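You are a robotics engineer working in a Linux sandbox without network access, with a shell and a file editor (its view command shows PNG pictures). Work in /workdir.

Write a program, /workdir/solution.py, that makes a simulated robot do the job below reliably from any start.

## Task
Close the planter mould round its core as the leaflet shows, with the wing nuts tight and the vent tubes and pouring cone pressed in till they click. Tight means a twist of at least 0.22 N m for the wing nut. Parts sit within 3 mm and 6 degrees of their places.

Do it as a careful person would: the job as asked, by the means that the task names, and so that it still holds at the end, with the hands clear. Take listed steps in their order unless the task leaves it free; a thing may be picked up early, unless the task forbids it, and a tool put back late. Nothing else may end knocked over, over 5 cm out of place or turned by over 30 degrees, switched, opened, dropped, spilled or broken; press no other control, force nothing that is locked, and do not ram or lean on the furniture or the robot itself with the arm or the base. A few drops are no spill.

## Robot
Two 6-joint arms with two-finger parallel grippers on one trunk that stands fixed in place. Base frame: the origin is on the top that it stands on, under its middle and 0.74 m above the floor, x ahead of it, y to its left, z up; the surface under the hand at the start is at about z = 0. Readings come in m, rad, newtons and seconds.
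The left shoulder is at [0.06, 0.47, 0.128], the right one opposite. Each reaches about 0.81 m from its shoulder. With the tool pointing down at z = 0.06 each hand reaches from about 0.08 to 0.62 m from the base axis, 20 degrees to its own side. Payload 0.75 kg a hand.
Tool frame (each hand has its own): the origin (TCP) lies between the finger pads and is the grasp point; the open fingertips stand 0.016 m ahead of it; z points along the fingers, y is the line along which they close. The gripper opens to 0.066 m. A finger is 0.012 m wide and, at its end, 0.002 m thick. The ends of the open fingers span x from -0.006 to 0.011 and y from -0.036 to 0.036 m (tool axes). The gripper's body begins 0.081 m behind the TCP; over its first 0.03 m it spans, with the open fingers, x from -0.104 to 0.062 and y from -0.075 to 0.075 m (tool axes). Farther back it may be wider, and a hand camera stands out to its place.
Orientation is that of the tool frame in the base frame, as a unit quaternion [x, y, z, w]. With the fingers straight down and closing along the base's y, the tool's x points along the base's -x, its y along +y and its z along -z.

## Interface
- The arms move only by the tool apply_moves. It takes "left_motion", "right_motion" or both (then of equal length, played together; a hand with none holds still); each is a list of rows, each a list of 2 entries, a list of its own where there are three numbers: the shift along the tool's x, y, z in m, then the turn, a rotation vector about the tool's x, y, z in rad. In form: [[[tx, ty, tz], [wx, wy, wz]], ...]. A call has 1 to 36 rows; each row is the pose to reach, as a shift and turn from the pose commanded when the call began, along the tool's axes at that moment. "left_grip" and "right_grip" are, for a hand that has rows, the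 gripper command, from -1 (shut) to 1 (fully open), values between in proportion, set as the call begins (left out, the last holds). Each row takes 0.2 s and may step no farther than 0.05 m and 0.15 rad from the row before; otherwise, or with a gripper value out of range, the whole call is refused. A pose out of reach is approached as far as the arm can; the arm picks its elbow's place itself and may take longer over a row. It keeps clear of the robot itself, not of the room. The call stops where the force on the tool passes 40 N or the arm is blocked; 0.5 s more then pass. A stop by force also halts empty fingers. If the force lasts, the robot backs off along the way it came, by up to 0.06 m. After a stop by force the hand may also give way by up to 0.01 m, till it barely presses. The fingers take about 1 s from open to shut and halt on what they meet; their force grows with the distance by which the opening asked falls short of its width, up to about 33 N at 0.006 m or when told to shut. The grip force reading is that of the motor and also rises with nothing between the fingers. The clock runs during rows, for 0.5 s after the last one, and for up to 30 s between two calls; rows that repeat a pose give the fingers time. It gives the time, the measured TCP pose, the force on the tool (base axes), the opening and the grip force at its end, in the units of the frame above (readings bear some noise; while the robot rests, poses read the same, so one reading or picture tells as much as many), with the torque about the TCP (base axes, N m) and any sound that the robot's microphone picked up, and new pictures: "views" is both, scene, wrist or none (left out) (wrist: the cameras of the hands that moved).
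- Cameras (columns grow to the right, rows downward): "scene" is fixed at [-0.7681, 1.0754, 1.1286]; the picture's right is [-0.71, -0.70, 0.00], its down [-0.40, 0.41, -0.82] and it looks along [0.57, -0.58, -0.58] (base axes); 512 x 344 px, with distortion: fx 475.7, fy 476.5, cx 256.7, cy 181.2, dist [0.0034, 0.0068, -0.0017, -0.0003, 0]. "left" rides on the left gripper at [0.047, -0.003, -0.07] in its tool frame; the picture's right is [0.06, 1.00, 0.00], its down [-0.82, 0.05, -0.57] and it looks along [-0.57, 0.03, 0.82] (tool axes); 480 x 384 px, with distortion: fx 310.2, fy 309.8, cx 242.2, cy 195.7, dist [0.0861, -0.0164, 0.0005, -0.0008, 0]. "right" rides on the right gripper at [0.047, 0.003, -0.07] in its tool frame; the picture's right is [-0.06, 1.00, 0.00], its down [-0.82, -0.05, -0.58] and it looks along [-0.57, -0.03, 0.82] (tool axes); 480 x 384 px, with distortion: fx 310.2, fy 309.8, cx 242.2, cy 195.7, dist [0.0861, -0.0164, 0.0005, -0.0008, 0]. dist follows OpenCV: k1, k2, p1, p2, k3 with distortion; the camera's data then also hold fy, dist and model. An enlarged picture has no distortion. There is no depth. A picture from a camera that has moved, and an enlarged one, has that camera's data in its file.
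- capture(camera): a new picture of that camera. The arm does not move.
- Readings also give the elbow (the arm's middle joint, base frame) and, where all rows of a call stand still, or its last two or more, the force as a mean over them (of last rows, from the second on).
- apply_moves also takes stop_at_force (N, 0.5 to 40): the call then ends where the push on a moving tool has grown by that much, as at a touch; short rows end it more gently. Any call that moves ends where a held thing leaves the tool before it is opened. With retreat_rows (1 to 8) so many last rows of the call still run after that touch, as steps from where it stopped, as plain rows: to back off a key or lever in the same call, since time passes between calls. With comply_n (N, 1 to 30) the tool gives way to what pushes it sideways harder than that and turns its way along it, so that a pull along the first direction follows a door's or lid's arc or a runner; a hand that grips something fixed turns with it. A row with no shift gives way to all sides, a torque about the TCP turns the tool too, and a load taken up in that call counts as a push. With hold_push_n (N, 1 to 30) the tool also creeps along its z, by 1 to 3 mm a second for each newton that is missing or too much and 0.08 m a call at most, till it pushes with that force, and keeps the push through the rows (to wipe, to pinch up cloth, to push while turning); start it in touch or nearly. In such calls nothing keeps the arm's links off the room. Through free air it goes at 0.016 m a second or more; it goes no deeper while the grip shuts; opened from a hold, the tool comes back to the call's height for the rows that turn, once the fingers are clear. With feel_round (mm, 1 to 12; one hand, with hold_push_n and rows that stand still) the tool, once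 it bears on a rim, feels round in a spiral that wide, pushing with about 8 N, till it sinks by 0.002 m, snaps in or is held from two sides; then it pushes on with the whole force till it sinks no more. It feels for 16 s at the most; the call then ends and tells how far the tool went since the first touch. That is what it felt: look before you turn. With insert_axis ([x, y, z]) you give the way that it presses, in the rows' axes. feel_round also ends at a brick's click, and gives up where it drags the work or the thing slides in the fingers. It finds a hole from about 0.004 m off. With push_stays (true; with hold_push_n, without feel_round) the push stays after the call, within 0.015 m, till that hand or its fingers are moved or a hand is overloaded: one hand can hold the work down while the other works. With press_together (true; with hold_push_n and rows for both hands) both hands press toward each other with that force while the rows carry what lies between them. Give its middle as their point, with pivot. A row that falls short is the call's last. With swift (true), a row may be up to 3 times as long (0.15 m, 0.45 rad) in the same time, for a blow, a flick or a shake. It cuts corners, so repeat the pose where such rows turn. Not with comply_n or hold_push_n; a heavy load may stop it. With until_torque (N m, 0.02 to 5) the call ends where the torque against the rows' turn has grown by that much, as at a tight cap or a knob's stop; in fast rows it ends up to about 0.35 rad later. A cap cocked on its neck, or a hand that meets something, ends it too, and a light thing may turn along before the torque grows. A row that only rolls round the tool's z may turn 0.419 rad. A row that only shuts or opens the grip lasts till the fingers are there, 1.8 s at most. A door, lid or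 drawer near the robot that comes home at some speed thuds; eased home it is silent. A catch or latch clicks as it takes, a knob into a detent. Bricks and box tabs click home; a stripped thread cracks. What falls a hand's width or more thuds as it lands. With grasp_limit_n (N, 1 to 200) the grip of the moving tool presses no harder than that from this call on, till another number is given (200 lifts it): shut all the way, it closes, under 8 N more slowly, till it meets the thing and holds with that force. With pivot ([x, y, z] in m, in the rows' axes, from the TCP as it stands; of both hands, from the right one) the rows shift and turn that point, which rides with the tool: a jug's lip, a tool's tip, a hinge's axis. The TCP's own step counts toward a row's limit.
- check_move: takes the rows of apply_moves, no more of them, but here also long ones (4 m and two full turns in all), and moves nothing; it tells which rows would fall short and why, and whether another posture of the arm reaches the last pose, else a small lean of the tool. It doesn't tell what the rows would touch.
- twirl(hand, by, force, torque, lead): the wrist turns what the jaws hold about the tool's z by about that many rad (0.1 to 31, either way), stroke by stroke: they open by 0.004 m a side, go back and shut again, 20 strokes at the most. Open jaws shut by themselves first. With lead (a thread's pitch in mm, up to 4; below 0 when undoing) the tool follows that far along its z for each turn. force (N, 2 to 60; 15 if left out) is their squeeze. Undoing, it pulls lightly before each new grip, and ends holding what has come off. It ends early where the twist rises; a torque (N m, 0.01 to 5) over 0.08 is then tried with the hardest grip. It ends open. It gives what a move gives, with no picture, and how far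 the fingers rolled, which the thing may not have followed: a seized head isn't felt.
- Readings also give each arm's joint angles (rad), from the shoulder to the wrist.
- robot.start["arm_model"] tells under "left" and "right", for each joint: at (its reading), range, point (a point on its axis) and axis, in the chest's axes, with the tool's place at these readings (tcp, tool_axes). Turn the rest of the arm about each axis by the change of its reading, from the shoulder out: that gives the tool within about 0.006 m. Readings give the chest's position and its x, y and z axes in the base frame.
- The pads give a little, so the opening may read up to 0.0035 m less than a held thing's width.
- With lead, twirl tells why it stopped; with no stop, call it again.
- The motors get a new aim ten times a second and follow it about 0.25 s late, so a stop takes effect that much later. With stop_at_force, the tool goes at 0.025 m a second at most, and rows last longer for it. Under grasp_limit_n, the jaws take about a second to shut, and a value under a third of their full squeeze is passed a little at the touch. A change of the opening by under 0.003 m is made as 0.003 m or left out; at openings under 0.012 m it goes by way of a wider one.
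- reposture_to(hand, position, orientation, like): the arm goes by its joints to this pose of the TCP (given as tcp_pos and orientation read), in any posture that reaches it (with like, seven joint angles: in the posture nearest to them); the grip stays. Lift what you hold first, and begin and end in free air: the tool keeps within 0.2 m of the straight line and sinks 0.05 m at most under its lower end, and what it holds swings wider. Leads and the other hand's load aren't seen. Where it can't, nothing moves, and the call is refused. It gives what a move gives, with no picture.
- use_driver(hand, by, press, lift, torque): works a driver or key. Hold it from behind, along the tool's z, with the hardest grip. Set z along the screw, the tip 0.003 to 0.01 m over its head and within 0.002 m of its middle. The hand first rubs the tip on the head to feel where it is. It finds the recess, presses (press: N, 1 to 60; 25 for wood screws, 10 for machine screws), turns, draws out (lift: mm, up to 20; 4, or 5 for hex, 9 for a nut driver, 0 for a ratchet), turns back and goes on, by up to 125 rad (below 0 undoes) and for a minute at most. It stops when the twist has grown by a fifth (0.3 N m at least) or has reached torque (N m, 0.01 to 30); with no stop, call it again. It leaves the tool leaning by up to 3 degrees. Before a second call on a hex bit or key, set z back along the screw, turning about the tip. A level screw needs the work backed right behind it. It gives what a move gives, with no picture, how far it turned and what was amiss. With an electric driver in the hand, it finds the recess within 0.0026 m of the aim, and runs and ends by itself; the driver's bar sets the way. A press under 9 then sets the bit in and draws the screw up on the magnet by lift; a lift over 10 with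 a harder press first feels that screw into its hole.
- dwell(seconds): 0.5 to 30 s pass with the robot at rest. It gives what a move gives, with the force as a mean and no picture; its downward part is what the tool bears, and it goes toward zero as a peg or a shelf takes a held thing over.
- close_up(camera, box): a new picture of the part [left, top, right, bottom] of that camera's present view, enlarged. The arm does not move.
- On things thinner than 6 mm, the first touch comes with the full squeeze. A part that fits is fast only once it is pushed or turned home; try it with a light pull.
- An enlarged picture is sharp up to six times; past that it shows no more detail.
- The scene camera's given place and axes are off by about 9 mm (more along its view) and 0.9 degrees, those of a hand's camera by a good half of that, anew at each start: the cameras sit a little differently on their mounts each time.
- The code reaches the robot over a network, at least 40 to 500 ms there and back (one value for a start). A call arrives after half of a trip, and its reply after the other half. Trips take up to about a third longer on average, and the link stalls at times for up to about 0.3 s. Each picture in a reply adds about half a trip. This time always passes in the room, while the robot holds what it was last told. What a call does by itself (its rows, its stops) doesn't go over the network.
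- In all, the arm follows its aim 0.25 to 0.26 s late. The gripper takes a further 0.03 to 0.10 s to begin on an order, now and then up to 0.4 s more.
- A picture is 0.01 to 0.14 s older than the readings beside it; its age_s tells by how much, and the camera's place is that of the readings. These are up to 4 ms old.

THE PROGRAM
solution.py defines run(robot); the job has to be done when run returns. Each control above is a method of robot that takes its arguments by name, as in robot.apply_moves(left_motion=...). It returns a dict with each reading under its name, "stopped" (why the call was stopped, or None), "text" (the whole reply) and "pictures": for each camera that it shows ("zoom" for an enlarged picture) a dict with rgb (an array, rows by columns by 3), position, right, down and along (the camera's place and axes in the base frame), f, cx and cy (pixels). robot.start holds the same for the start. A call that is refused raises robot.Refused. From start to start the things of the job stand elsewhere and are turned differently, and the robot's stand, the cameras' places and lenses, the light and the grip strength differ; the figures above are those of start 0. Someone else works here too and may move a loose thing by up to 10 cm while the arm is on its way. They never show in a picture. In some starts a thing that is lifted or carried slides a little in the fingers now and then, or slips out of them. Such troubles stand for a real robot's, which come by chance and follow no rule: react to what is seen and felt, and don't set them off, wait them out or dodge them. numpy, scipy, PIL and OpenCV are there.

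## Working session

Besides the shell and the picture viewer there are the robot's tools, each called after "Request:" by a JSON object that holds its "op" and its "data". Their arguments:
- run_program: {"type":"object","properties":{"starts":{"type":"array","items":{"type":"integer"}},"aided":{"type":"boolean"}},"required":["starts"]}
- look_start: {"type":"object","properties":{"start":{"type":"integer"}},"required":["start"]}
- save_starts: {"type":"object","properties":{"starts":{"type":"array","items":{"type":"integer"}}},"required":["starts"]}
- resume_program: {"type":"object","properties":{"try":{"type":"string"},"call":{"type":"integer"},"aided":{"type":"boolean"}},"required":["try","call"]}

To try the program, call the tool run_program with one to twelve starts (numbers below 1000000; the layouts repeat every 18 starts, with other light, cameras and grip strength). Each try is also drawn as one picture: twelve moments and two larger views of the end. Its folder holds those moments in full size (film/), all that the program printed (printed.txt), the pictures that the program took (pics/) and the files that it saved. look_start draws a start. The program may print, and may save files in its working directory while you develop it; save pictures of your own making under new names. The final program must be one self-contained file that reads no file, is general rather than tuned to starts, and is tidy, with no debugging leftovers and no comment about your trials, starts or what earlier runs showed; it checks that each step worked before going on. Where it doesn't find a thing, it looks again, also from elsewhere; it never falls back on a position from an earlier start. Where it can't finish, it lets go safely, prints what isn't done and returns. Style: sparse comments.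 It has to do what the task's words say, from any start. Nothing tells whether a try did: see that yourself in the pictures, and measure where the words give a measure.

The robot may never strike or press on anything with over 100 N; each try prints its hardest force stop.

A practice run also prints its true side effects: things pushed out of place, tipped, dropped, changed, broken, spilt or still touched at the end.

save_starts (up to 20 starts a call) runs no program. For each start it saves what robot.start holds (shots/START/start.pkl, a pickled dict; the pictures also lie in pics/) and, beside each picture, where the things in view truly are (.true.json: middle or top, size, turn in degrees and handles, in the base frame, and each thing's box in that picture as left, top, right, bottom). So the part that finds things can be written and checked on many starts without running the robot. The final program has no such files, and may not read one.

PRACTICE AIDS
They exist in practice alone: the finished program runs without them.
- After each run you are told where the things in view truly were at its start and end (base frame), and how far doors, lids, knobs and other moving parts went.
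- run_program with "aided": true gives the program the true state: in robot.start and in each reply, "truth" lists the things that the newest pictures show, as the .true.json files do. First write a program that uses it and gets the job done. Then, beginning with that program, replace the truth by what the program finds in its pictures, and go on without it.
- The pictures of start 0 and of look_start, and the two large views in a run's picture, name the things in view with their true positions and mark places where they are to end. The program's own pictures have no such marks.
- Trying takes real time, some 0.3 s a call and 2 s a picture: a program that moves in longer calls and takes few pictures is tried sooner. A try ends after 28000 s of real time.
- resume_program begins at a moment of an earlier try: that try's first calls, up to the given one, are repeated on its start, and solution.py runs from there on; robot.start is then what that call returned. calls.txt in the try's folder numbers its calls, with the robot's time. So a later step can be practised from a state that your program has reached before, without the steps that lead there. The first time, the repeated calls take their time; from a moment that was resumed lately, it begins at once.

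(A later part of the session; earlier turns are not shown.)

```bash
cd /workdir; wc -l src/*.py dev/lab.py dev/full.py dev/eng.py dev/build.py; cat src/a_geom.py src/c_parts.py
```

```text
   199 src/a_geom.py
   174 src/b_vision.py
   226 src/c_parts.py
   231 src/d_arm.py
   106 src/e_fit.py
   191 src/f_plan.py
   157 src/g_find.py
   182 src/h_hands.py
   150 src/i_start.py
   273 src/j_carry.py
   367 src/k_build.py
   156 dev/lab.py
     9 dev/full.py
    78 dev/eng.py
    26 dev/build.py
  2525 total
from itertools import product

import numpy as np
import cv2
from scipy.spatial.transform import Rotation

MM = 1e-3
DEG = np.pi / 180
EX, EY, EZ = np.eye(3)
OPEN = 0.066
inv = np.linalg.inv
norm = np.linalg.norm


# ---------------------------------------------------------------- geometry

def rot(v):
    return cv2.Rodrigues(np.array(v, float))[0]


def rotvec(R):
    return Rotation.from_matrix(R[:3, :3]).as_rotvec()


def frame(p=(0, 0, 0), R=None):
    T = np.eye(4)
    T[:3, 3] = p
    if R is not None:
        T[:3, :3] = R
    return T


def shift(x=0.0, y=0.0, z=0.0):
    return frame((x, y, z))


def turn(x=0.0, y=0.0, z=0.0):
    return frame(R=rot((x, y, z)))


def flat(x, y, yaw, z=0.0):
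    return frame((x, y, z), rot((0, 0, yaw)))


def twist(v):
    return frame(v[:3], rot(v[3:6]))


def untwist(T):
    return np.r_[T[:3, 3], rotvec(T)]


def adjoint(T):
    R = T[:3, :3]
    return np.block([[R, np.cross(T[:3, 3], R.T).T], [np.zeros((3, 3)), R]])


def apply(T, P):
    return np.asarray(P) @ T[:3, :3].T + T[:3, 3]


def placed(T, P):
    """The points at each of several poses."""
    return P @ np.swapaxes(T[..., :3, :3], -1, -2) + T[..., None, :3, 3]


def unit(v):
    return v / np.maximum(norm(v, axis=-1, keepdims=True), 1e-12)


def heading(v):
    return np.arctan2(v[1], v[0])


def wrap(a, period=2 * np.pi):
    return (a + period / 2) % period - period / 2


def angle(a, b):
    return np.arccos(np.clip(unit(a) @ unit(b), -1, 1))


def swing(a, b):
    """Smallest rotation that takes direction a to b."""
    return rot(unit(np.cross(a, b)) * angle(a, b))


def about(T, point, R):
    """T turned by R (base axes) about a point."""
    return frame(point, R) @ frame(-np.asarray(point)) @ T


# ---------------------------------------------------------------- meshes

ANY, STEEL, ORANGE, YELLOW, GREEN, BLUE, BLACK, WHITE, WOOD, HOLE, LINER = range(11)


class Mesh:
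    """Triangles with a colour each; edges (i, j, face, face) with the weight they get in a fit."""

    def __init__(self, V, F, C, E, W):
        self.V, self.F, self.C, self.E, self.W = V, F, C, E, W
        self.N = unit(np.cross(V[F[:, 1]] - V[F[:, 0]], V[F[:, 2]] - V[F[:, 0]]))
        a, b = E[:, 2], E[:, 3]
        self.crease = ((self.N[a] * self.N[b]).sum(1) < 0.8) | (a == b) | (C[a] != C[b])

    def __add__(self, o):
        nv, nf = len(self.V), len(self.F)
        return Mesh(np.r_[self.V, o.V], np.r_[self.F, o.F + nv], np.r_[self.C, o.C],
                    np.r_[self.E, o.E + [nv, nv, nf, nf]], np.r_[self.W, o.W])

    def moved(self, T):
        return Mesh(apply(T, self.V), self.F, self.C, self.E, self.W)

    def round_z(self, n):
        out = self
        for k in range(1, n):
            out = out + self.moved(turn(z=2 * np.pi * k / n))
        return out


def solid(V, F, C, weight):
    """A mesh from vertices in mm; weight is a number or one for each vertex."""
    V, F = np.array(V, float) * MM, np.array(F)
    sides = {}
    for k, f in enumerate(F.tolist()):
        for i, j in zip(f, f[1:] + f[:1]):
            sides.setdefault((min(i, j), max(i, j)), []).append(k)
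    E = np.array([[i, j, f[0], f[-1]] for (i, j), f in sides.items()])
    w = np.broadcast_to(np.array(weight, float), len(V))
    return Mesh(V, F, np.broadcast_to(C, len(F)), E, np.minimum(w[E[:, 0]], w[E[:, 1]]))


def lathe(profile, colour, n=32, weight=1.0):
    """Body of revolution from (r, z) points that run up the outside."""
    a = np.arange(n) * 2 * np.pi / n
    V = [(max(r, 0.01) * np.cos(t), max(r, 0.01) * np.sin(t), z) for r, z in profile for t in a]
    colours = np.broadcast_to(colour, len(profile) - 1)
    F, C = [], []
    for k, c in enumerate(colours):
        for i in range(n):
            p, q = k * n + i, k * n + (i + 1) % n
            F += [(p, q, q + n), (p, q + n, p + n)]
            C += [c, c]
    w = np.broadcast_to(weight, len(profile)) * np.array([r > 0 for r, _ in profile])
    return solid(V, F, C, np.repeat(w, n))


def triangulate(P):
    def side(a, b, c):
        return (b[0] - a[0]) * (c[1] - a[1]) - (b[1] - a[1]) * (c[0] - a[0])
    left, out = list(range(len(P))), []
    while len(left) > 2:
        for k in range(len(left)):
            t = left[k - 2], left[k - 1], left[k]
            a, b, c = (P[i] for i in t)
            inside = any(min(side(a, b, P[m]), side(b, c, P[m]), side(c, a, P[m])) >= 0
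                         for m in left if m not in t)
            if side(a, b, c) > 0 and not inside:
                break
        out.append(t)
        left.remove(t[1])
    return out


def prism(outline, z0, z1, colour, top=None, weight=1.0):
    """Upright prism on a counter-clockwise outline; colour may be given for each side."""
    n = len(outline)
    V = [(x, y, z) for z in (z0, z1) for x, y in outline]
    colours = np.broadcast_to(colour, n)
    F, C = [], []
    for i, c in enumerate(colours):
        j = (i + 1) % n
        F += [(i, j, j + n), (i, j + n, i + n)]
        C += [c, c]
    for a, b, c in triangulate(outline):
        F += [(c, b, a), (a + n, b + n, c + n)]
        C += [colours[0] if top is None else top] * 2
    return solid(V, F, C, weight)


def box(x, y):
    return [(x, -y), (x, y), (-x, y), (-x, -y)]


def mirrored(half):
    """Closes an outline that runs counter-clockwise through y >= 0."""
    return list(half) + [(x, -y) for x, y in half[::-1]]


def surface(mesh, spacing, colours=range(11)):
    """Points spread evenly over a mesh's faces of the given colours."""
    out = []
    for a, b, c in mesh.V[mesh.F[np.isin(mesh.C, colours)]]:
        n = int(2 * max(norm(b - a), norm(c - a), norm(c - b)) / spacing) + 1
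        u, v = np.triu_indices(n + 1)
        out.append(a + u[:, None] * (b - a) / n + (n - v[:, None]) * (c - a) / n)
    P = np.concatenate(out)
    return P[np.unique(np.round(P / spacing), axis=0, return_index=True)[1]]
# ---------------------------------------------------------------- the parts (sizes in mm)

QUARTER_TURN = np.pi / 2
DOWN = turn(y=np.pi)
TIP = 0.016


def plate_mesh():
    slab = lathe([(148.5, 0), (148.5, 17), (147.1, 18), (0, 18)], STEEL, 4, [0.2, 0, 0.3, 0])
    disc = lathe([(54.15, 18), (52.35, 23.5), (0, 23.5)], ORANGE, 48)
    pin = lathe([(5.5, 23.5), (5.5, 37), (3.9, 41), (0, 41)], STEEL, 16)
    post = prism([(7.47 * np.cos(a), 7.47 * np.sin(a)) for a in np.arange(6) * np.pi / 3], 18, 108.1, STEEL)
    post += lathe([(3.87, 108.1), (3.87, 122), (1.8, 126.4), (0, 126.4)], STEEL, 12)
    peg = lathe([(3.85, 18), (3.85, 26), (1.9, 30), (0, 30)], STEEL, 12)
    corner = post.moved(shift(94 * MM)) + peg.moved(shift(72 * MM))
    return (slab + corner.round_z(4)).moved(turn(z=np.pi / 4)) + disc + pin


def quarter_mesh():
    a = np.linspace(-0.784, 0.784, 13)
    wall = [(62 * np.cos(t), 62 * np.sin(t)) for t in a] + [(55 * np.cos(t), 55 * np.sin(t)) for t in a[::-1]]
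    mesh = prism(wall, 0, 89.8, [YELLOW] * 12 + [LINER] * 14, ORANGE, ([1] * 14 + [0.1] * 11 + [1]) * 2)
    mesh.V[:13, :2] *= 61 / 62
    flange = [(61.7, 0.1), (83.8, 0.1), (83.8, 6.5), (78.3, 6.5), (78.3, 4.3), (61.7, 4.3)]
    mesh += prism(flange, 0, 89.3, [ORANGE] + [YELLOW] * 5, YELLOW).moved(turn(z=-np.pi / 4))
    mesh += prism([(x, -y) for x, y in flange[::-1]], 0, 89.3, YELLOW).moved(turn(z=np.pi / 4))
    mesh += prism(mirrored([(83, 3.7), (81.2, 7.9), (77, 9.7), (60.5, 11.8)]), 0, 5, YELLOW)
    return mesh + lathe([(4.5, 5.05), (4.2, 5.05), (0, 5.05)], [YELLOW, HOLE], 16, [0, 1, 0]).moved(shift(72 * MM))


def clip_mesh():
    half = [(8.3, 7.6), (8.07, 8.75), (7.42, 9.72), (6.45, 10.37), (5.3, 10.6), (-8.23, 10.6),
            (-8.23, 5.4), (-5.25, 5.4), (-5.25, 7.75), (2.1, 7.75)]
    return prism(mirrored(half), 0, 84, BLACK)


def lid_mesh():
    z = 7.95
    corner = lathe([(4.9, z), (4.6, z), (0, z)], [YELLOW, HOLE], 16, [0, 1, 0]).moved(shift(66.47 * MM, 66.47 * MM))
    vent = lathe([(7.8, z), (5.4, z), (4, z), (0, z)], [BLUE, YELLOW, HOLE], 16).moved(shift(43 * MM))
    boss = lathe([(16, 7.9), (16, 30), (8.4, 30), (8.4, 7.9)], WHITE, 32, [1, 1, 1, 0])
    return prism(box(78, 78), 0, 7.9, YELLOW) + (corner + vent).round_z(4) + boss


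def nut_mesh():
    hub = lathe([(4.2, 11), (4.2, 0), (9.2, 0), (7, 11), (4.2, 11)], STEEL, 20)
    wing = prism([(8.3, 2.2), (11.8, 2.8), (19.8, 11), (19.8, 19.6), (19.1, 21.3), (17.6, 22.7), (14.9, 22.9),
                  (12.2, 22.2), (6.3, 11.2)], -1.7, 1.7, STEEL)
    return hub + wing.moved(turn(x=QUARTER_TURN)).round_z(2)


FINGER_RINGS = ((-73, -30, 27, 8, 30), (-50, -30, 27, 6.5, 27), (-30, -19.15, 16.35, 4.61, 22.7),
                (16, -2.5, 7.5, -0.09, 1.55))


def finger_mesh(side):
    V = [(x, side * y, z) for z, a, b, c, d in FINGER_RINGS for x, y in ((b, c), (b, d), (a, d), (a, c))]
    F = prism(box(1, 1), 0, 1, BLACK).F
    F = np.concatenate([F[:8], F[:8] + 4, F[:8] + 8, F[9::2] + 8])
    mesh = solid(V, F[:, ::side], BLACK, 1.0)
    mesh.W[mesh.E[:, 1] < 12] = 0
    return mesh


FINGERS = finger_mesh(1), finger_mesh(-1)


def fingers(gap):
    mesh = FINGERS[0].moved(shift(y=gap / 2)) + FINGERS[1].moved(shift(y=-gap / 2))
    mesh.crease[:] = False
    return mesh


def block(x0, x1, y, z0, z1):
    return prism([(x1, -y), (x1, y), (x0, y), (x0, -y)], z0, z1, BLACK)


BODY = (block(-41, 34, 79, -104, -78) + block(-29, 21, 79, -80, -69) + block(-45, 35, 35, -230, -104)
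        + block(-111, -45, 29, -137, -88) + block(30, 66, 24, -94, -67))
UPRIGHT, ON_ITS_SIDE = np.eye(4), turn(x=QUARTER_TURN)


class Grip:
    """A way to hold a part: the tool's pose in the part's frame.

    The fingers close level along `yaw`; a positive `lean` brings the camera over the part. Angles in degrees.
    `cost` says how poorly the camera then sees the part go in; `rest` is how the part lies meanwhile;
    `give` is how far the opening may read under the width.
    """

    def __init__(self, point, yaw, lean, width, room, beyond, cost, rest=UPRIGHT, give=4.5):
        self.point = np.array([2.5, 0, 16 - beyond]) * MM
        self.pose = (frame(np.array(point) * MM) @ inv(rest) @ turn(z=(yaw - 90) * DEG) @ DOWN @ turn(y=lean * DEG)
                     @ frame(-self.point))
        self.width, self.least, self.cost = width * MM, (width - give) * MM, cost
        self.opening = min(OPEN, (width + 2 * room) * MM)
        corners = np.r_[FINGERS[0].V + [0, self.opening / 2, 0], FINGERS[1].V - [0, self.opening / 2, 0], BODY.V]
        self.tips, self.bulk = corners[corners[:, 2] > 0], corners[corners[:, 2] < 0]

    def dip(self, T):
        """How far the open fingertips would reach into the table."""
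        return np.maximum(0, 0.5 * MM - placed(T, self.tips)[..., 2].min(-1))


def pinches(point, yaws, leans, width, room, beyond, **more):
    return [Grip(point, yaw, lean, width, room, beyond, cost, **more) for yaw in yaws for lean, cost in leans.items()]


def quarter_grips():
    """By the top of the wall; and, when it has fallen over, across a corner, by a flange or by the foot."""
    def at(r, a, z):
        return r * np.cos(a * DEG), r * np.sin(a * DEG), z

    costs = {(0, 0): 0, (0, 15): 0.2, (15, 0): 0.5, (15, 15): 0.3, (15, 28): 1.2, (28, 15): 1.5, (28, 28): 2,
             (-15, 0): 1.5, (-15, -10): 2.5, (-30, 0): 8}
    grips = [Grip(at(58.5, a, 77), a + flip, lean, 7, 5, 4, cost)
             for (lean, aside), cost in costs.items() for a, flip in ((-aside, 0), (aside, 180))]
    for side in (1, -1):
        for lean in (55, 65, 75, 90, 110, 130, -55, -65, -75, -90, -110, -130):
            turned, z = np.sign(lean) * 90, 55 if abs(lean) < 90 else 42
            grips.append(Grip(at(69.4, 45 * side, z), 135 * side + turned, lean, 28.8, 5, 5, np.inf))
            grips.append(Grip(at(81, 42.7 * side, z), 45 * side + turned, lean, 6.5, 4, 8, np.inf))
    return grips + pinches((73, 0, 2.5), (0, 180), RELAY_ONLY, 5, 6, 5, rest=ON_ITS_FLANGES, give=3.5)


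class Kind:
    """order: how many turns about z look the same (0: all); clue: what marks it in a picture;
    laid: how it can lie besides upright; fallen: how else it may end up; stands: how it is put down, at what cost."""

    def __init__(self, name, mesh, order, count, clue, grips=(), laid=(), fallen=(), stands=((0, UPRIGHT),)):
        self.name, self.mesh, self.order, self.count, self.clue = name, mesh, order, count, clue
        self.grips, self.points = list(grips), surface(mesh, 0.007)
        self.marks = surface(mesh, 0.003, range(11) if STEEL in clue else clue)
        self.centre = (mesh.V.min(0) + mesh.V.max(0)) / 2
        self.size = np.ptp(mesh.V, axis=0)
        self.rests, self.fallen = [self.resting(T) for T in (UPRIGHT, *laid)], [self.resting(T) for T in fallen]
        self.stands = [(cost, self.resting(T)) for cost, T in stands]
        self.flips = [UPRIGHT]

    def resting(self, T):
        return shift(*-apply(T, self.centre)[:2], -apply(T, self.mesh.V)[:, 2].min()) @ T

    def turned(self, pose, by):
        """The pose that looks the same and is turned about its own axis by about that much."""
        step = 2 * np.pi / (self.order or 1000)
        return pose @ turn(z=step * np.round(by / step))

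    def nearest(self, pose, like):
        """Of the poses that look the same, the one that is nearest to another."""
        pose = max((pose @ flip for flip in self.flips), key=lambda T: T[:3, 2] @ like[:3, 2])
        return self.turned(pose, heading((inv(pose) @ like)[:, 0]))

    def differ(self, a, b):
        """How far the thing's points lie apart at two poses, at most."""
        P = self.points[::10]
        return norm(apply(inv(a) @ self.nearest(b, a), P) - P, axis=1).max()

    def settled(self, pose, like):
        """A fitted pose, put exactly at the rest that it is close to."""
        pose = self.nearest(pose, like)
        if abs(pose[2, 2]) < 0.9:
            pose = self.turned(pose, wrap(heading(pose[2]) - QUARTER_TURN))
        up = max(((pose @ flip)[:3, :3] @ rest[2, :3] for rest in self.rests + self.fallen for flip in self.flips),
                 key=lambda v: v[2])
        return about(pose, apply(pose, self.centre), swing(up, EZ)) if angle(up, EZ) < 6 * DEG else pose


ROUND = range(0, 360, 20)
MILD = {0: 0, 15: 0.2, 30: 0.8, -15: 1, -30: 3}
SIDEWAYS = {90: 0.3, 75: 0, 60: 0, 50: 0.3, 40: 1, -40: 8, -50: 8, -60: 8, -75: 8, -90: 8}
STEEP = {45: 1.5, 60: 2, -45: 5, -60: 6}
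ASKEW = -30, 0, 30, 150, 180, 210
RELAY_ONLY = dict.fromkeys(range(-45, 46, 15), np.inf)
FROM_BELOW = dict.fromkeys((105, 120, -105, -120), np.inf)
ON_ITS_WINGS, ON_ITS_RIM = turn(x=121 * DEG), turn(x=65.7 * DEG)
ON_ITS_BACK, ON_ITS_FLANGES = turn(y=102.4 * DEG), turn(y=-QUARTER_TURN)

PLATE = Kind("plate", plate_mesh(), 4, 1, [ORANGE])
CORE = Kind("core", lathe([(0, 0), (28.4, 0), (26, 66), (23.5, 69), (0, 69)], GREEN, 32), 0, 1, [GREEN],
            pinches((0, 0, 54), ROUND, MILD, 53, 7, 4) + pinches((0, 0, 54), (0, 180), STEEP, 53, 7, 5)
            + pinches((0, 0, 42), (0, 180), RELAY_ONLY, 54, 6, 5, rest=ON_ITS_SIDE),
            fallen=[turn(x=92 * DEG)], stands=[(0, UPRIGHT), (3, turn(x=92 * DEG))])
QUARTER = Kind("quarter", quarter_mesh(), 1, 4, [ORANGE, YELLOW], quarter_grips(),
               fallen=[ON_ITS_BACK, ON_ITS_FLANGES], stands=[(0, UPRIGHT), (5, ON_ITS_BACK), (5, ON_ITS_FLANGES)])
CLIP = Kind("clip", clip_mesh(), 1, 4, [BLACK],
            pinches((0, 0, 73), (90, 270), {0: 0, 15: 0, 30: 0.5, 45: 1, 60: 2, -15: 3, -30: 8, -45: 8}, 21.2, 5, 4)
            + pinches((0, 0, 73), (0, 180), {0: 1, 15: 1, 30: 1.5, 45: 2, 60: 3, -45: 8}, 16.5, 5, 4)
            + pinches((0, 0, 42), (90, 270), dict.fromkeys((90, -90), np.inf), 21.2, 5, 4)
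            + pinches((0, 0, 42), (0, 180), dict.fromkeys((90, -90), np.inf), 16.5, 5, 4),
            fallen=[turn(y=QUARTER_TURN), turn(y=-QUARTER_TURN), ON_ITS_SIDE],
            stands=[(1, UPRIGHT)] + [(0, turn(*v)) for v in np.array([EX, -EX, EY, -EY]) * QUARTER_TURN])
LID = Kind("lid", lid_mesh(), 4, 1, [YELLOW], pinches((0, 0, 18), ROUND, MILD, 32, 8, 4))
NUT = Kind("wing nut", nut_mesh(), 2, 4, [STEEL],
           pinches((0, 0, 15), (0, 180), {**SIDEWAYS, **MILD, **FROM_BELOW}, 39.6, 6, 5)
           + pinches((0, 0, 6), (70, 90, 110, 250, 270, 290), RELAY_ONLY, 16, 6, 3, rest=ON_ITS_SIDE, give=7),
           [ON_ITS_SIDE], [ON_ITS_WINGS] + [ON_ITS_SIDE @ turn(z=roll * DEG) for roll in (-22, 22)],
           [(0, UPRIGHT), (3.5, ON_ITS_WINGS)])
TUBE = Kind("vent tube", lathe([(3, 10), (3, 0), (3.01, 0), (3.75, 1.5), (3.75, 7.07), (6.35, 7.07), (6.35, 49),
                                (4, 49), (4, 30)], BLUE, 20, [0, 0.3, 1, 1, 1, 1, 1, 0.3, 0]), 0, 4, [BLUE],
            pinches((0, 0, 36), (0, 180), SIDEWAYS, 12.7, 7, 3.5) + pinches((0, 0, 40), ROUND, MILD, 12.7, 7, 3.5)
            + sum((pinches((0, 0, z), ASKEW, RELAY_ONLY, 12.7, 8, 3.5, rest=ON_ITS_SIDE) for z in (17, 39)), [])
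            + sum((pinches((x, 0, 24.5), (90, 270), RELAY_ONLY, 49, 6, 2, rest=ON_ITS_SIDE) for x in (-4, 0, 4)), []),
            [ON_ITS_SIDE], stands=[(0, ON_ITS_SIDE)])
CONE = Kind("pouring cone", lathe([(0, 0), (7, 0), (8.26, 2), (8.26, 15.4), (14.05, 15.4), (14.05, 19.5), (26, 41.2),
                                   (26, 55.2), (24.3, 55.2), (24.3, 41.2), (5, 19.5)], WHITE, 32,
                                  [0, 1, 1, 1, 1, 1, 1, 1, 1, 0, 0]), 0, 1, [STEEL],
            pinches((0, 0, 46), ROUND, MILD, 52, 7, 3, give=10)
            + pinches((0, 0, 48), (0, 180), {**STEEP, **FROM_BELOW}, 52, 7, 4, give=10)
            + pinches((0, 0, 9), (0, 180), dict.fromkeys((115, 125, -115, -125), np.inf), 16.5, 6, 1),
            [ON_ITS_RIM], [DOWN], [(0, UPRIGHT), (1, ON_ITS_RIM)])
CLIP.flips.append(shift(z=0.084) @ turn(x=np.pi))
VENT_BLOCK = Kind("vent block", prism(box(140, 30), 0, 22, WOOD), 2, 1, [WOOD])
CLIP_BLOCK = Kind("clip block", prism(box(110, 22.5), 0, 18, WOOD), 2, 1, [WOOD])
CLIP.rests.append(shift(z=0.005))
TUBE.rests.append(shift(z=0.009))
CONE.marks = CONE.marks[CONE.marks[:, 2] > 0.052]
LEAFLET = Kind("leaflet", prism([(1.5, 0), (1.5, 297)] + [(-1.5, h) for h in range(297, -1, -11)], -210, 210, WHITE)
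               .moved(turn(y=30 * DEG) @ turn(x=QUARTER_TURN)), 1, 1, [WHITE])

FOOT = (lathe([(111, 0), (111, 20), (0, 20)], BLACK, 8).moved(turn(z=np.pi / 8))
        + lathe([(75, 20), (75, 130), (0, 130)], BLACK, 12)
        + prism(box(70, 75), 0, 75, BLACK).moved(shift(-0.12)))
MAST = sum((prism(box(27, 27), 0, 150 + 50 * k, BLACK).moved(shift(-0.015 * k)) for k in range(12)),
           lathe([(56, 0), (56, 47), (44, 47), (44, 100), (0, 100)], BLACK, 12))
STAND = [(MAST, shift()), (FOOT, shift(0.06, 0.47)), (FOOT, shift(0.06, -0.47))]
BEYOND = [(prism(box(600, 100), 0, z, ANY), shift(0.3, y)) for y, z in ((0.75, 80), (0.83, 380), (-0.88, 380))]
```

```bash
cd /workdir; cat src/d_arm.py
```

```text
# ---------------------------------------------------------------- arms

UPPER, FORE, HAND = np.array([0.05955, 0, 0.3]), 0.3, 0.1997
NUDGE = 0.011       # a joint takes no notice of a much smaller change of its command
SUBSETS = [np.nonzero([k >> j & 1 for j in range(6)])[0] for k in range(1, 64)]
JOINTS = [0, 1, 3, 4, 5, 6]


def spin(axis, a):
    R = np.zeros(np.shape(a) + (3, 3))
    i, j = (axis + 1) % 3, (axis + 2) % 3
    R[..., axis, axis] = 1
    R[..., i, i] = R[..., j, j] = np.cos(a)
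    R[..., j, i], R[..., i, j] = np.sin(a), -np.sin(a)
    return R


def frames(p, R):
    T = np.zeros(R.shape[:-2] + (4, 4))
    T[..., :3, :3], T[..., :3, 3], T[..., 3, 3] = R, p, 1
    return T


def camera_frame(pic):
    u, _, vt = np.linalg.svd(np.c_[pic["right"], pic["down"], pic["along"]])
    return frame(pic["position"], u @ vt)


class Arm:
    """One arm. Joint angles q are the true ones: the readings plus the calibrated offsets."""

    def __init__(self, robot, side):
        self.robot, self.side = robot, side
        model = robot.start["arm_model"][side]
        self.shoulder = np.add(model["point"][1], robot.start["chest position"])
        self.limits = np.array(model["range"])[JOINTS]
        self.sense = np.sign(model["axis"][0][2]) ** np.array([1, 0, 0, 1, 0, 1])
        self.offset, self.sag, self.way = np.zeros((3, 6))
        self.read(robot.start)
        self.forget()
        self.nominal = inv(self.tool) @ camera_frame(robot.start["pictures"][side])
        self.mount = self.nominal
        self.gain = table_gain(robot.start["pictures"][side]["rgb"])
        self.held = self.grip = self.grasp = self.hold = None
        self.snaps = 0

    def chain(self, q):
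        """Elbow, wrist and tool pose."""
        base = spin(2, q[..., 0])
        fore = base @ spin(1, q[..., 1] + q[..., 2] - np.pi / 2)
        R = fore @ spin(0, q[..., 3]) @ spin(1, q[..., 4] + np.pi / 2) @ spin(2, q[..., 5])
        elbow = self.shoulder + base @ spin(1, q[..., 1]) @ UPPER
        wrist = elbow + FORE * fore[..., 0]
        return elbow, wrist, frames(wrist + HAND * R[..., 2], R)

    def fk(self, q):
        return self.chain(q)[2]

    def ik(self, T):
        w = T[..., :3, 3] - HAND * T[..., :3, 2] - self.shoulder
        yaw, rise = np.arctan2(w[..., 1], w[..., 0]), np.arctan2(w[..., 2], norm(w[..., :2], axis=-1))
        d, a = norm(w, axis=-1), norm(UPPER)
        upper = np.pi / 2 - rise - np.arccos(np.clip((a * a + d * d - FORE ** 2) / (2 * a * d), -1, 1))
        upper -= np.arctan2(UPPER[0], UPPER[2])
        pitch = np.arccos(np.clip((FORE ** 2 + d * d - a * a) / (2 * FORE * d), -1, 1)) - rise
        M = np.swapaxes(spin(2, yaw) @ spin(1, pitch), -1, -2) @ T[..., :3, :3]
        return np.stack([yaw, upper, pitch + np.pi / 2 - upper, np.arctan2(M[..., 1, 2], -M[..., 2, 2]),
                         np.arccos(np.clip(M[..., 0, 2], -1, 1)), np.arctan2(M[..., 0, 1], -M[..., 0, 0])], -1)

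    def slack(self, q):
        read = q - self.offset
        return np.minimum(read - self.limits[:, 0], self.limits[:, 1] - read).min(-1)

    def ease(self, q):
        """How far a posture is from the joints' stops, from singular postures and from the hand meeting the arm."""
        bend, roll = np.sin(q[..., 4]), q[..., 5]
        housing = np.arccos((bend * (25 * abs(np.sin(roll)) - 107 * np.cos(roll)) - 67 * np.cos(q[..., 4])) / 129)
        own = np.minimum.reduce([q[..., 2] - 0.4, 2.7 - q[..., 2], q[..., 4] - 0.3, 2.6 - abs(q[..., 3]),
                                 housing - 0.45])
        return np.minimum(self.slack(q) - 0.04, own)

    def read(self, reply):
        get = lambda name: reply[self.side + "_" + name]
        self.q = self.ik(frame(get("tcp_pos"), Rotation.from_quat(get("orientation")).as_matrix())) + self.offset
        self.tool = self.fk(self.q)
        self.gap, self.squeeze = get("finger_gap"), get("gripper_force")
        self.force, self.torque = np.array(get("ft_force")), np.array(get("torque"))
        self.reply = reply

    def call(self, name, **args):
        reply = getattr(self.robot, name)(**args)
        self.read(reply)
        self.snaps += "snap" in str(reply.get("heard"))
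        return reply

    def play(self, rows, opening=None, **args):
        """False if the robot stopped early."""
        if opening is not None:
            args[self.side + "_grip"] = float(np.clip(2 * opening / OPEN - 1, -1, 1))
        reply = self.call("apply_moves", **{self.side + "_motion": rows}, **args)
        if reply["stopped"] or "out of reach" in reply["text"] or abs(self.command + self.offset - self.q).max() > 0.2:
            self.forget()
            return False
        return True

    def rows(self, commands, step):
        """Rows through the joint commands, for as far as one call goes, and the commands that are left."""
        origin, rows, last = inv(self.fk(self.command)), [], np.zeros(6)
        commands = list(commands)
        while commands and len(rows) < 32 and norm(last[3:]) < 2.4:
            share = 1.0
            for _ in range(12):
                q = self.command + share * (commands[0] - self.command)
                row = untwist(origin @ self.fk(q))
                excess = max(norm(row[:3] - last[:3]) / step, norm(row[3:] - last[3:]) / min(0.14, 12 * step))
                if excess <= 1:
                    break
                share /= np.ceil(excess)
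            if share == 1.0:
                commands.pop(0)
            rows.append([row[:3].tolist(), row[3:].tolist()])
            self.command, last = q, row
        return rows, commands

    def send(self, commands, step=0.045, **args):
        while len(commands):
            rows, commands = self.rows(commands, step)
            if not self.play(rows, **args):
                return False
        return True

    def set_fingers(self, opening):
        self.send([self.command] * 2, opening=opening)

    def roll(self, by, step=0.41, wait=0, nudge=(0, 0, 0), **args):
        """Turns the last joint, after waiting for the fingers and shifting the tool by a nudge in base axes."""
        origin, n = self.fk(self.command), int(abs(by) / step) + 1
        offset = (origin[:3, :3].T @ nudge).tolist()
        self.command = self.ik(shift(*nudge) @ origin) + [0, 0, 0, 0, 0, by]
        return self.play([[offset, [0, 0, by * max(k, 0) / n]] for k in range(1 - wait, n + 1)], **args)

    def push(self, force, rows=2, **args):
        """Presses straight down."""
        down = (self.tool[:3, :3].T @ -EZ).tolist()
        self.play([[[0, 0, 0], [0, 0, 0]]] * rows, hold_push_n=force, insert_axis=down, **args)
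        self.forget()

    def aim(self, q, way):
        """The command at which the joints, moving the given way, come to rest at q despite weight and friction."""
        upper = UPPER[0] * np.cos(q[1]) + UPPER[2] * np.sin(q[1])
        pitch = q[1] + q[2] - np.pi / 2
        fore = FORE * np.cos(pitch)
        hand = HAND * (np.cos(pitch) * np.cos(q[4]) - np.sin(pitch) * np.sin(q[4]) * np.cos(q[3]))
        shoulder, elbow = upper + 0.64 * fore + 0.21 * hand, fore + 0.37 * hand
        friction = np.array([4.8, 2.6 + 29.6 * abs(shoulder), 7.2 + 8 * elbow, 3.7, 3.1, 6])
        weight = np.array([0, -52.3 * shoulder, -35.5 * elbow, 9 * np.sin(q[3]) * np.sin(q[4]), -20 * hand, 0])
        return q - self.offset + self.sag + 1e-3 * (weight + way * friction)

    def forget(self):
        """For after the robot has changed the commanded pose by itself."""
        self.way = np.zeros(6)
        self.command, self.lost = self.aim(self.q, self.way), True

    def sync(self):
        """Makes the commanded pose known again; in free air only."""
        if self.lost:
            T = self.fk(self.command)
            try:
                self.call("reposture_to", hand=self.side, position=T[:3, 3].tolist(),
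                          orientation=Rotation.from_matrix(T[:3, :3]).as_quat().tolist(),
                          like=np.insert(self.sense * self.command, 2, 0).tolist())
                self.lost = False
            except self.robot.Refused:
                pass

    def learn(self, moved, gain):
        miss = moved * (self.command - self.aim(self.q, self.way))
        if self.lost:
            self.command = self.command - np.clip(miss, -0.02, 0.02)
        else:
            self.sag = self.sag + gain * np.clip(miss, -0.015, 0.015)

    def follow(self, path, touching=False, **args):
        """Goes through joint angles, leading each joint by its friction."""
        commands, at, command, run = [], self.q, self.command, np.zeros(6)
        for q in path:
            moves = abs(q - at) > 0.004
            way = np.where(moves, np.sign(q - at), self.way)
            if not commands:
                commands.append(command + 0.8 * (self.aim(at, way) - self.aim(at, self.way)))
            run = np.where(way == self.way, run, 0) + moves * abs(q - at)
            at, command, self.way = np.where(moves, q, at), np.where(moves, self.aim(q, way), command), way
            commands.append(command)
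        done = self.send(commands, **args)
        if done and not touching:
            self.learn(run > NUDGE, 0.25)
        return done

    def jacobian(self, point):
        q = self.q + 1e-5 * np.eye(6)
        return np.array([np.r_[apply(T, point) - apply(self.tool, point), rotvec(T @ inv(self.tool))]
                         for T in self.fk(q)]).T / 1e-5

    def error(self, T, point=(0, 0, 0)):
        """The shift of a point of the tool and the turn that are missing to pose T, in base axes."""
        return np.r_[apply(T, point) - apply(self.tool, point), rotvec(T @ inv(self.tool))]

    def settle(self, T, point=(0, 0, 0), level=0.5 * MM, height=1.5 * MM, tilt=0.8 * DEG, tries=10):
        """Each move of a joint ends a little off by chance, so only the joints that matter are moved again."""
        weight = 1 / np.array([level, level, height, tilt, tilt, tilt])
        for _ in range(tries):
            e = weight * self.error(T, point)
            if max(norm(e[:2]), abs(e[2]), norm(e[3:])) < 1:
                return True
            J = weight[:, None] * self.jacobian(point)
            plans = []
            for joints in SUBSETS:
                d = np.linalg.lstsq(J[:, joints], e, rcond=None)[0]
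                plans.append((norm(e - J[:, joints] @ d) ** 2 + (0.0018 * norm(J[:, joints])) ** 2, joints, d))
            _, joints, d = min(plans, key=lambda plan: plan[0])
            change = np.zeros(6)
            change[joints] = d
            moved = change != 0
            self.way = np.where(moved, np.sign(change), self.way)
            command = np.where(moved, self.aim(self.q + change, self.way), self.command)
            short = moved & ((command - self.command) * self.way < NUDGE)
            back = np.where(short, np.minimum(command * self.way, self.command * self.way) - NUDGE, 0) * self.way
            back = np.where(short, back, self.command)
            if self.send([back, back, command] if short.any() else [command]):
                self.learn(moved, 0.4)
        return False
```

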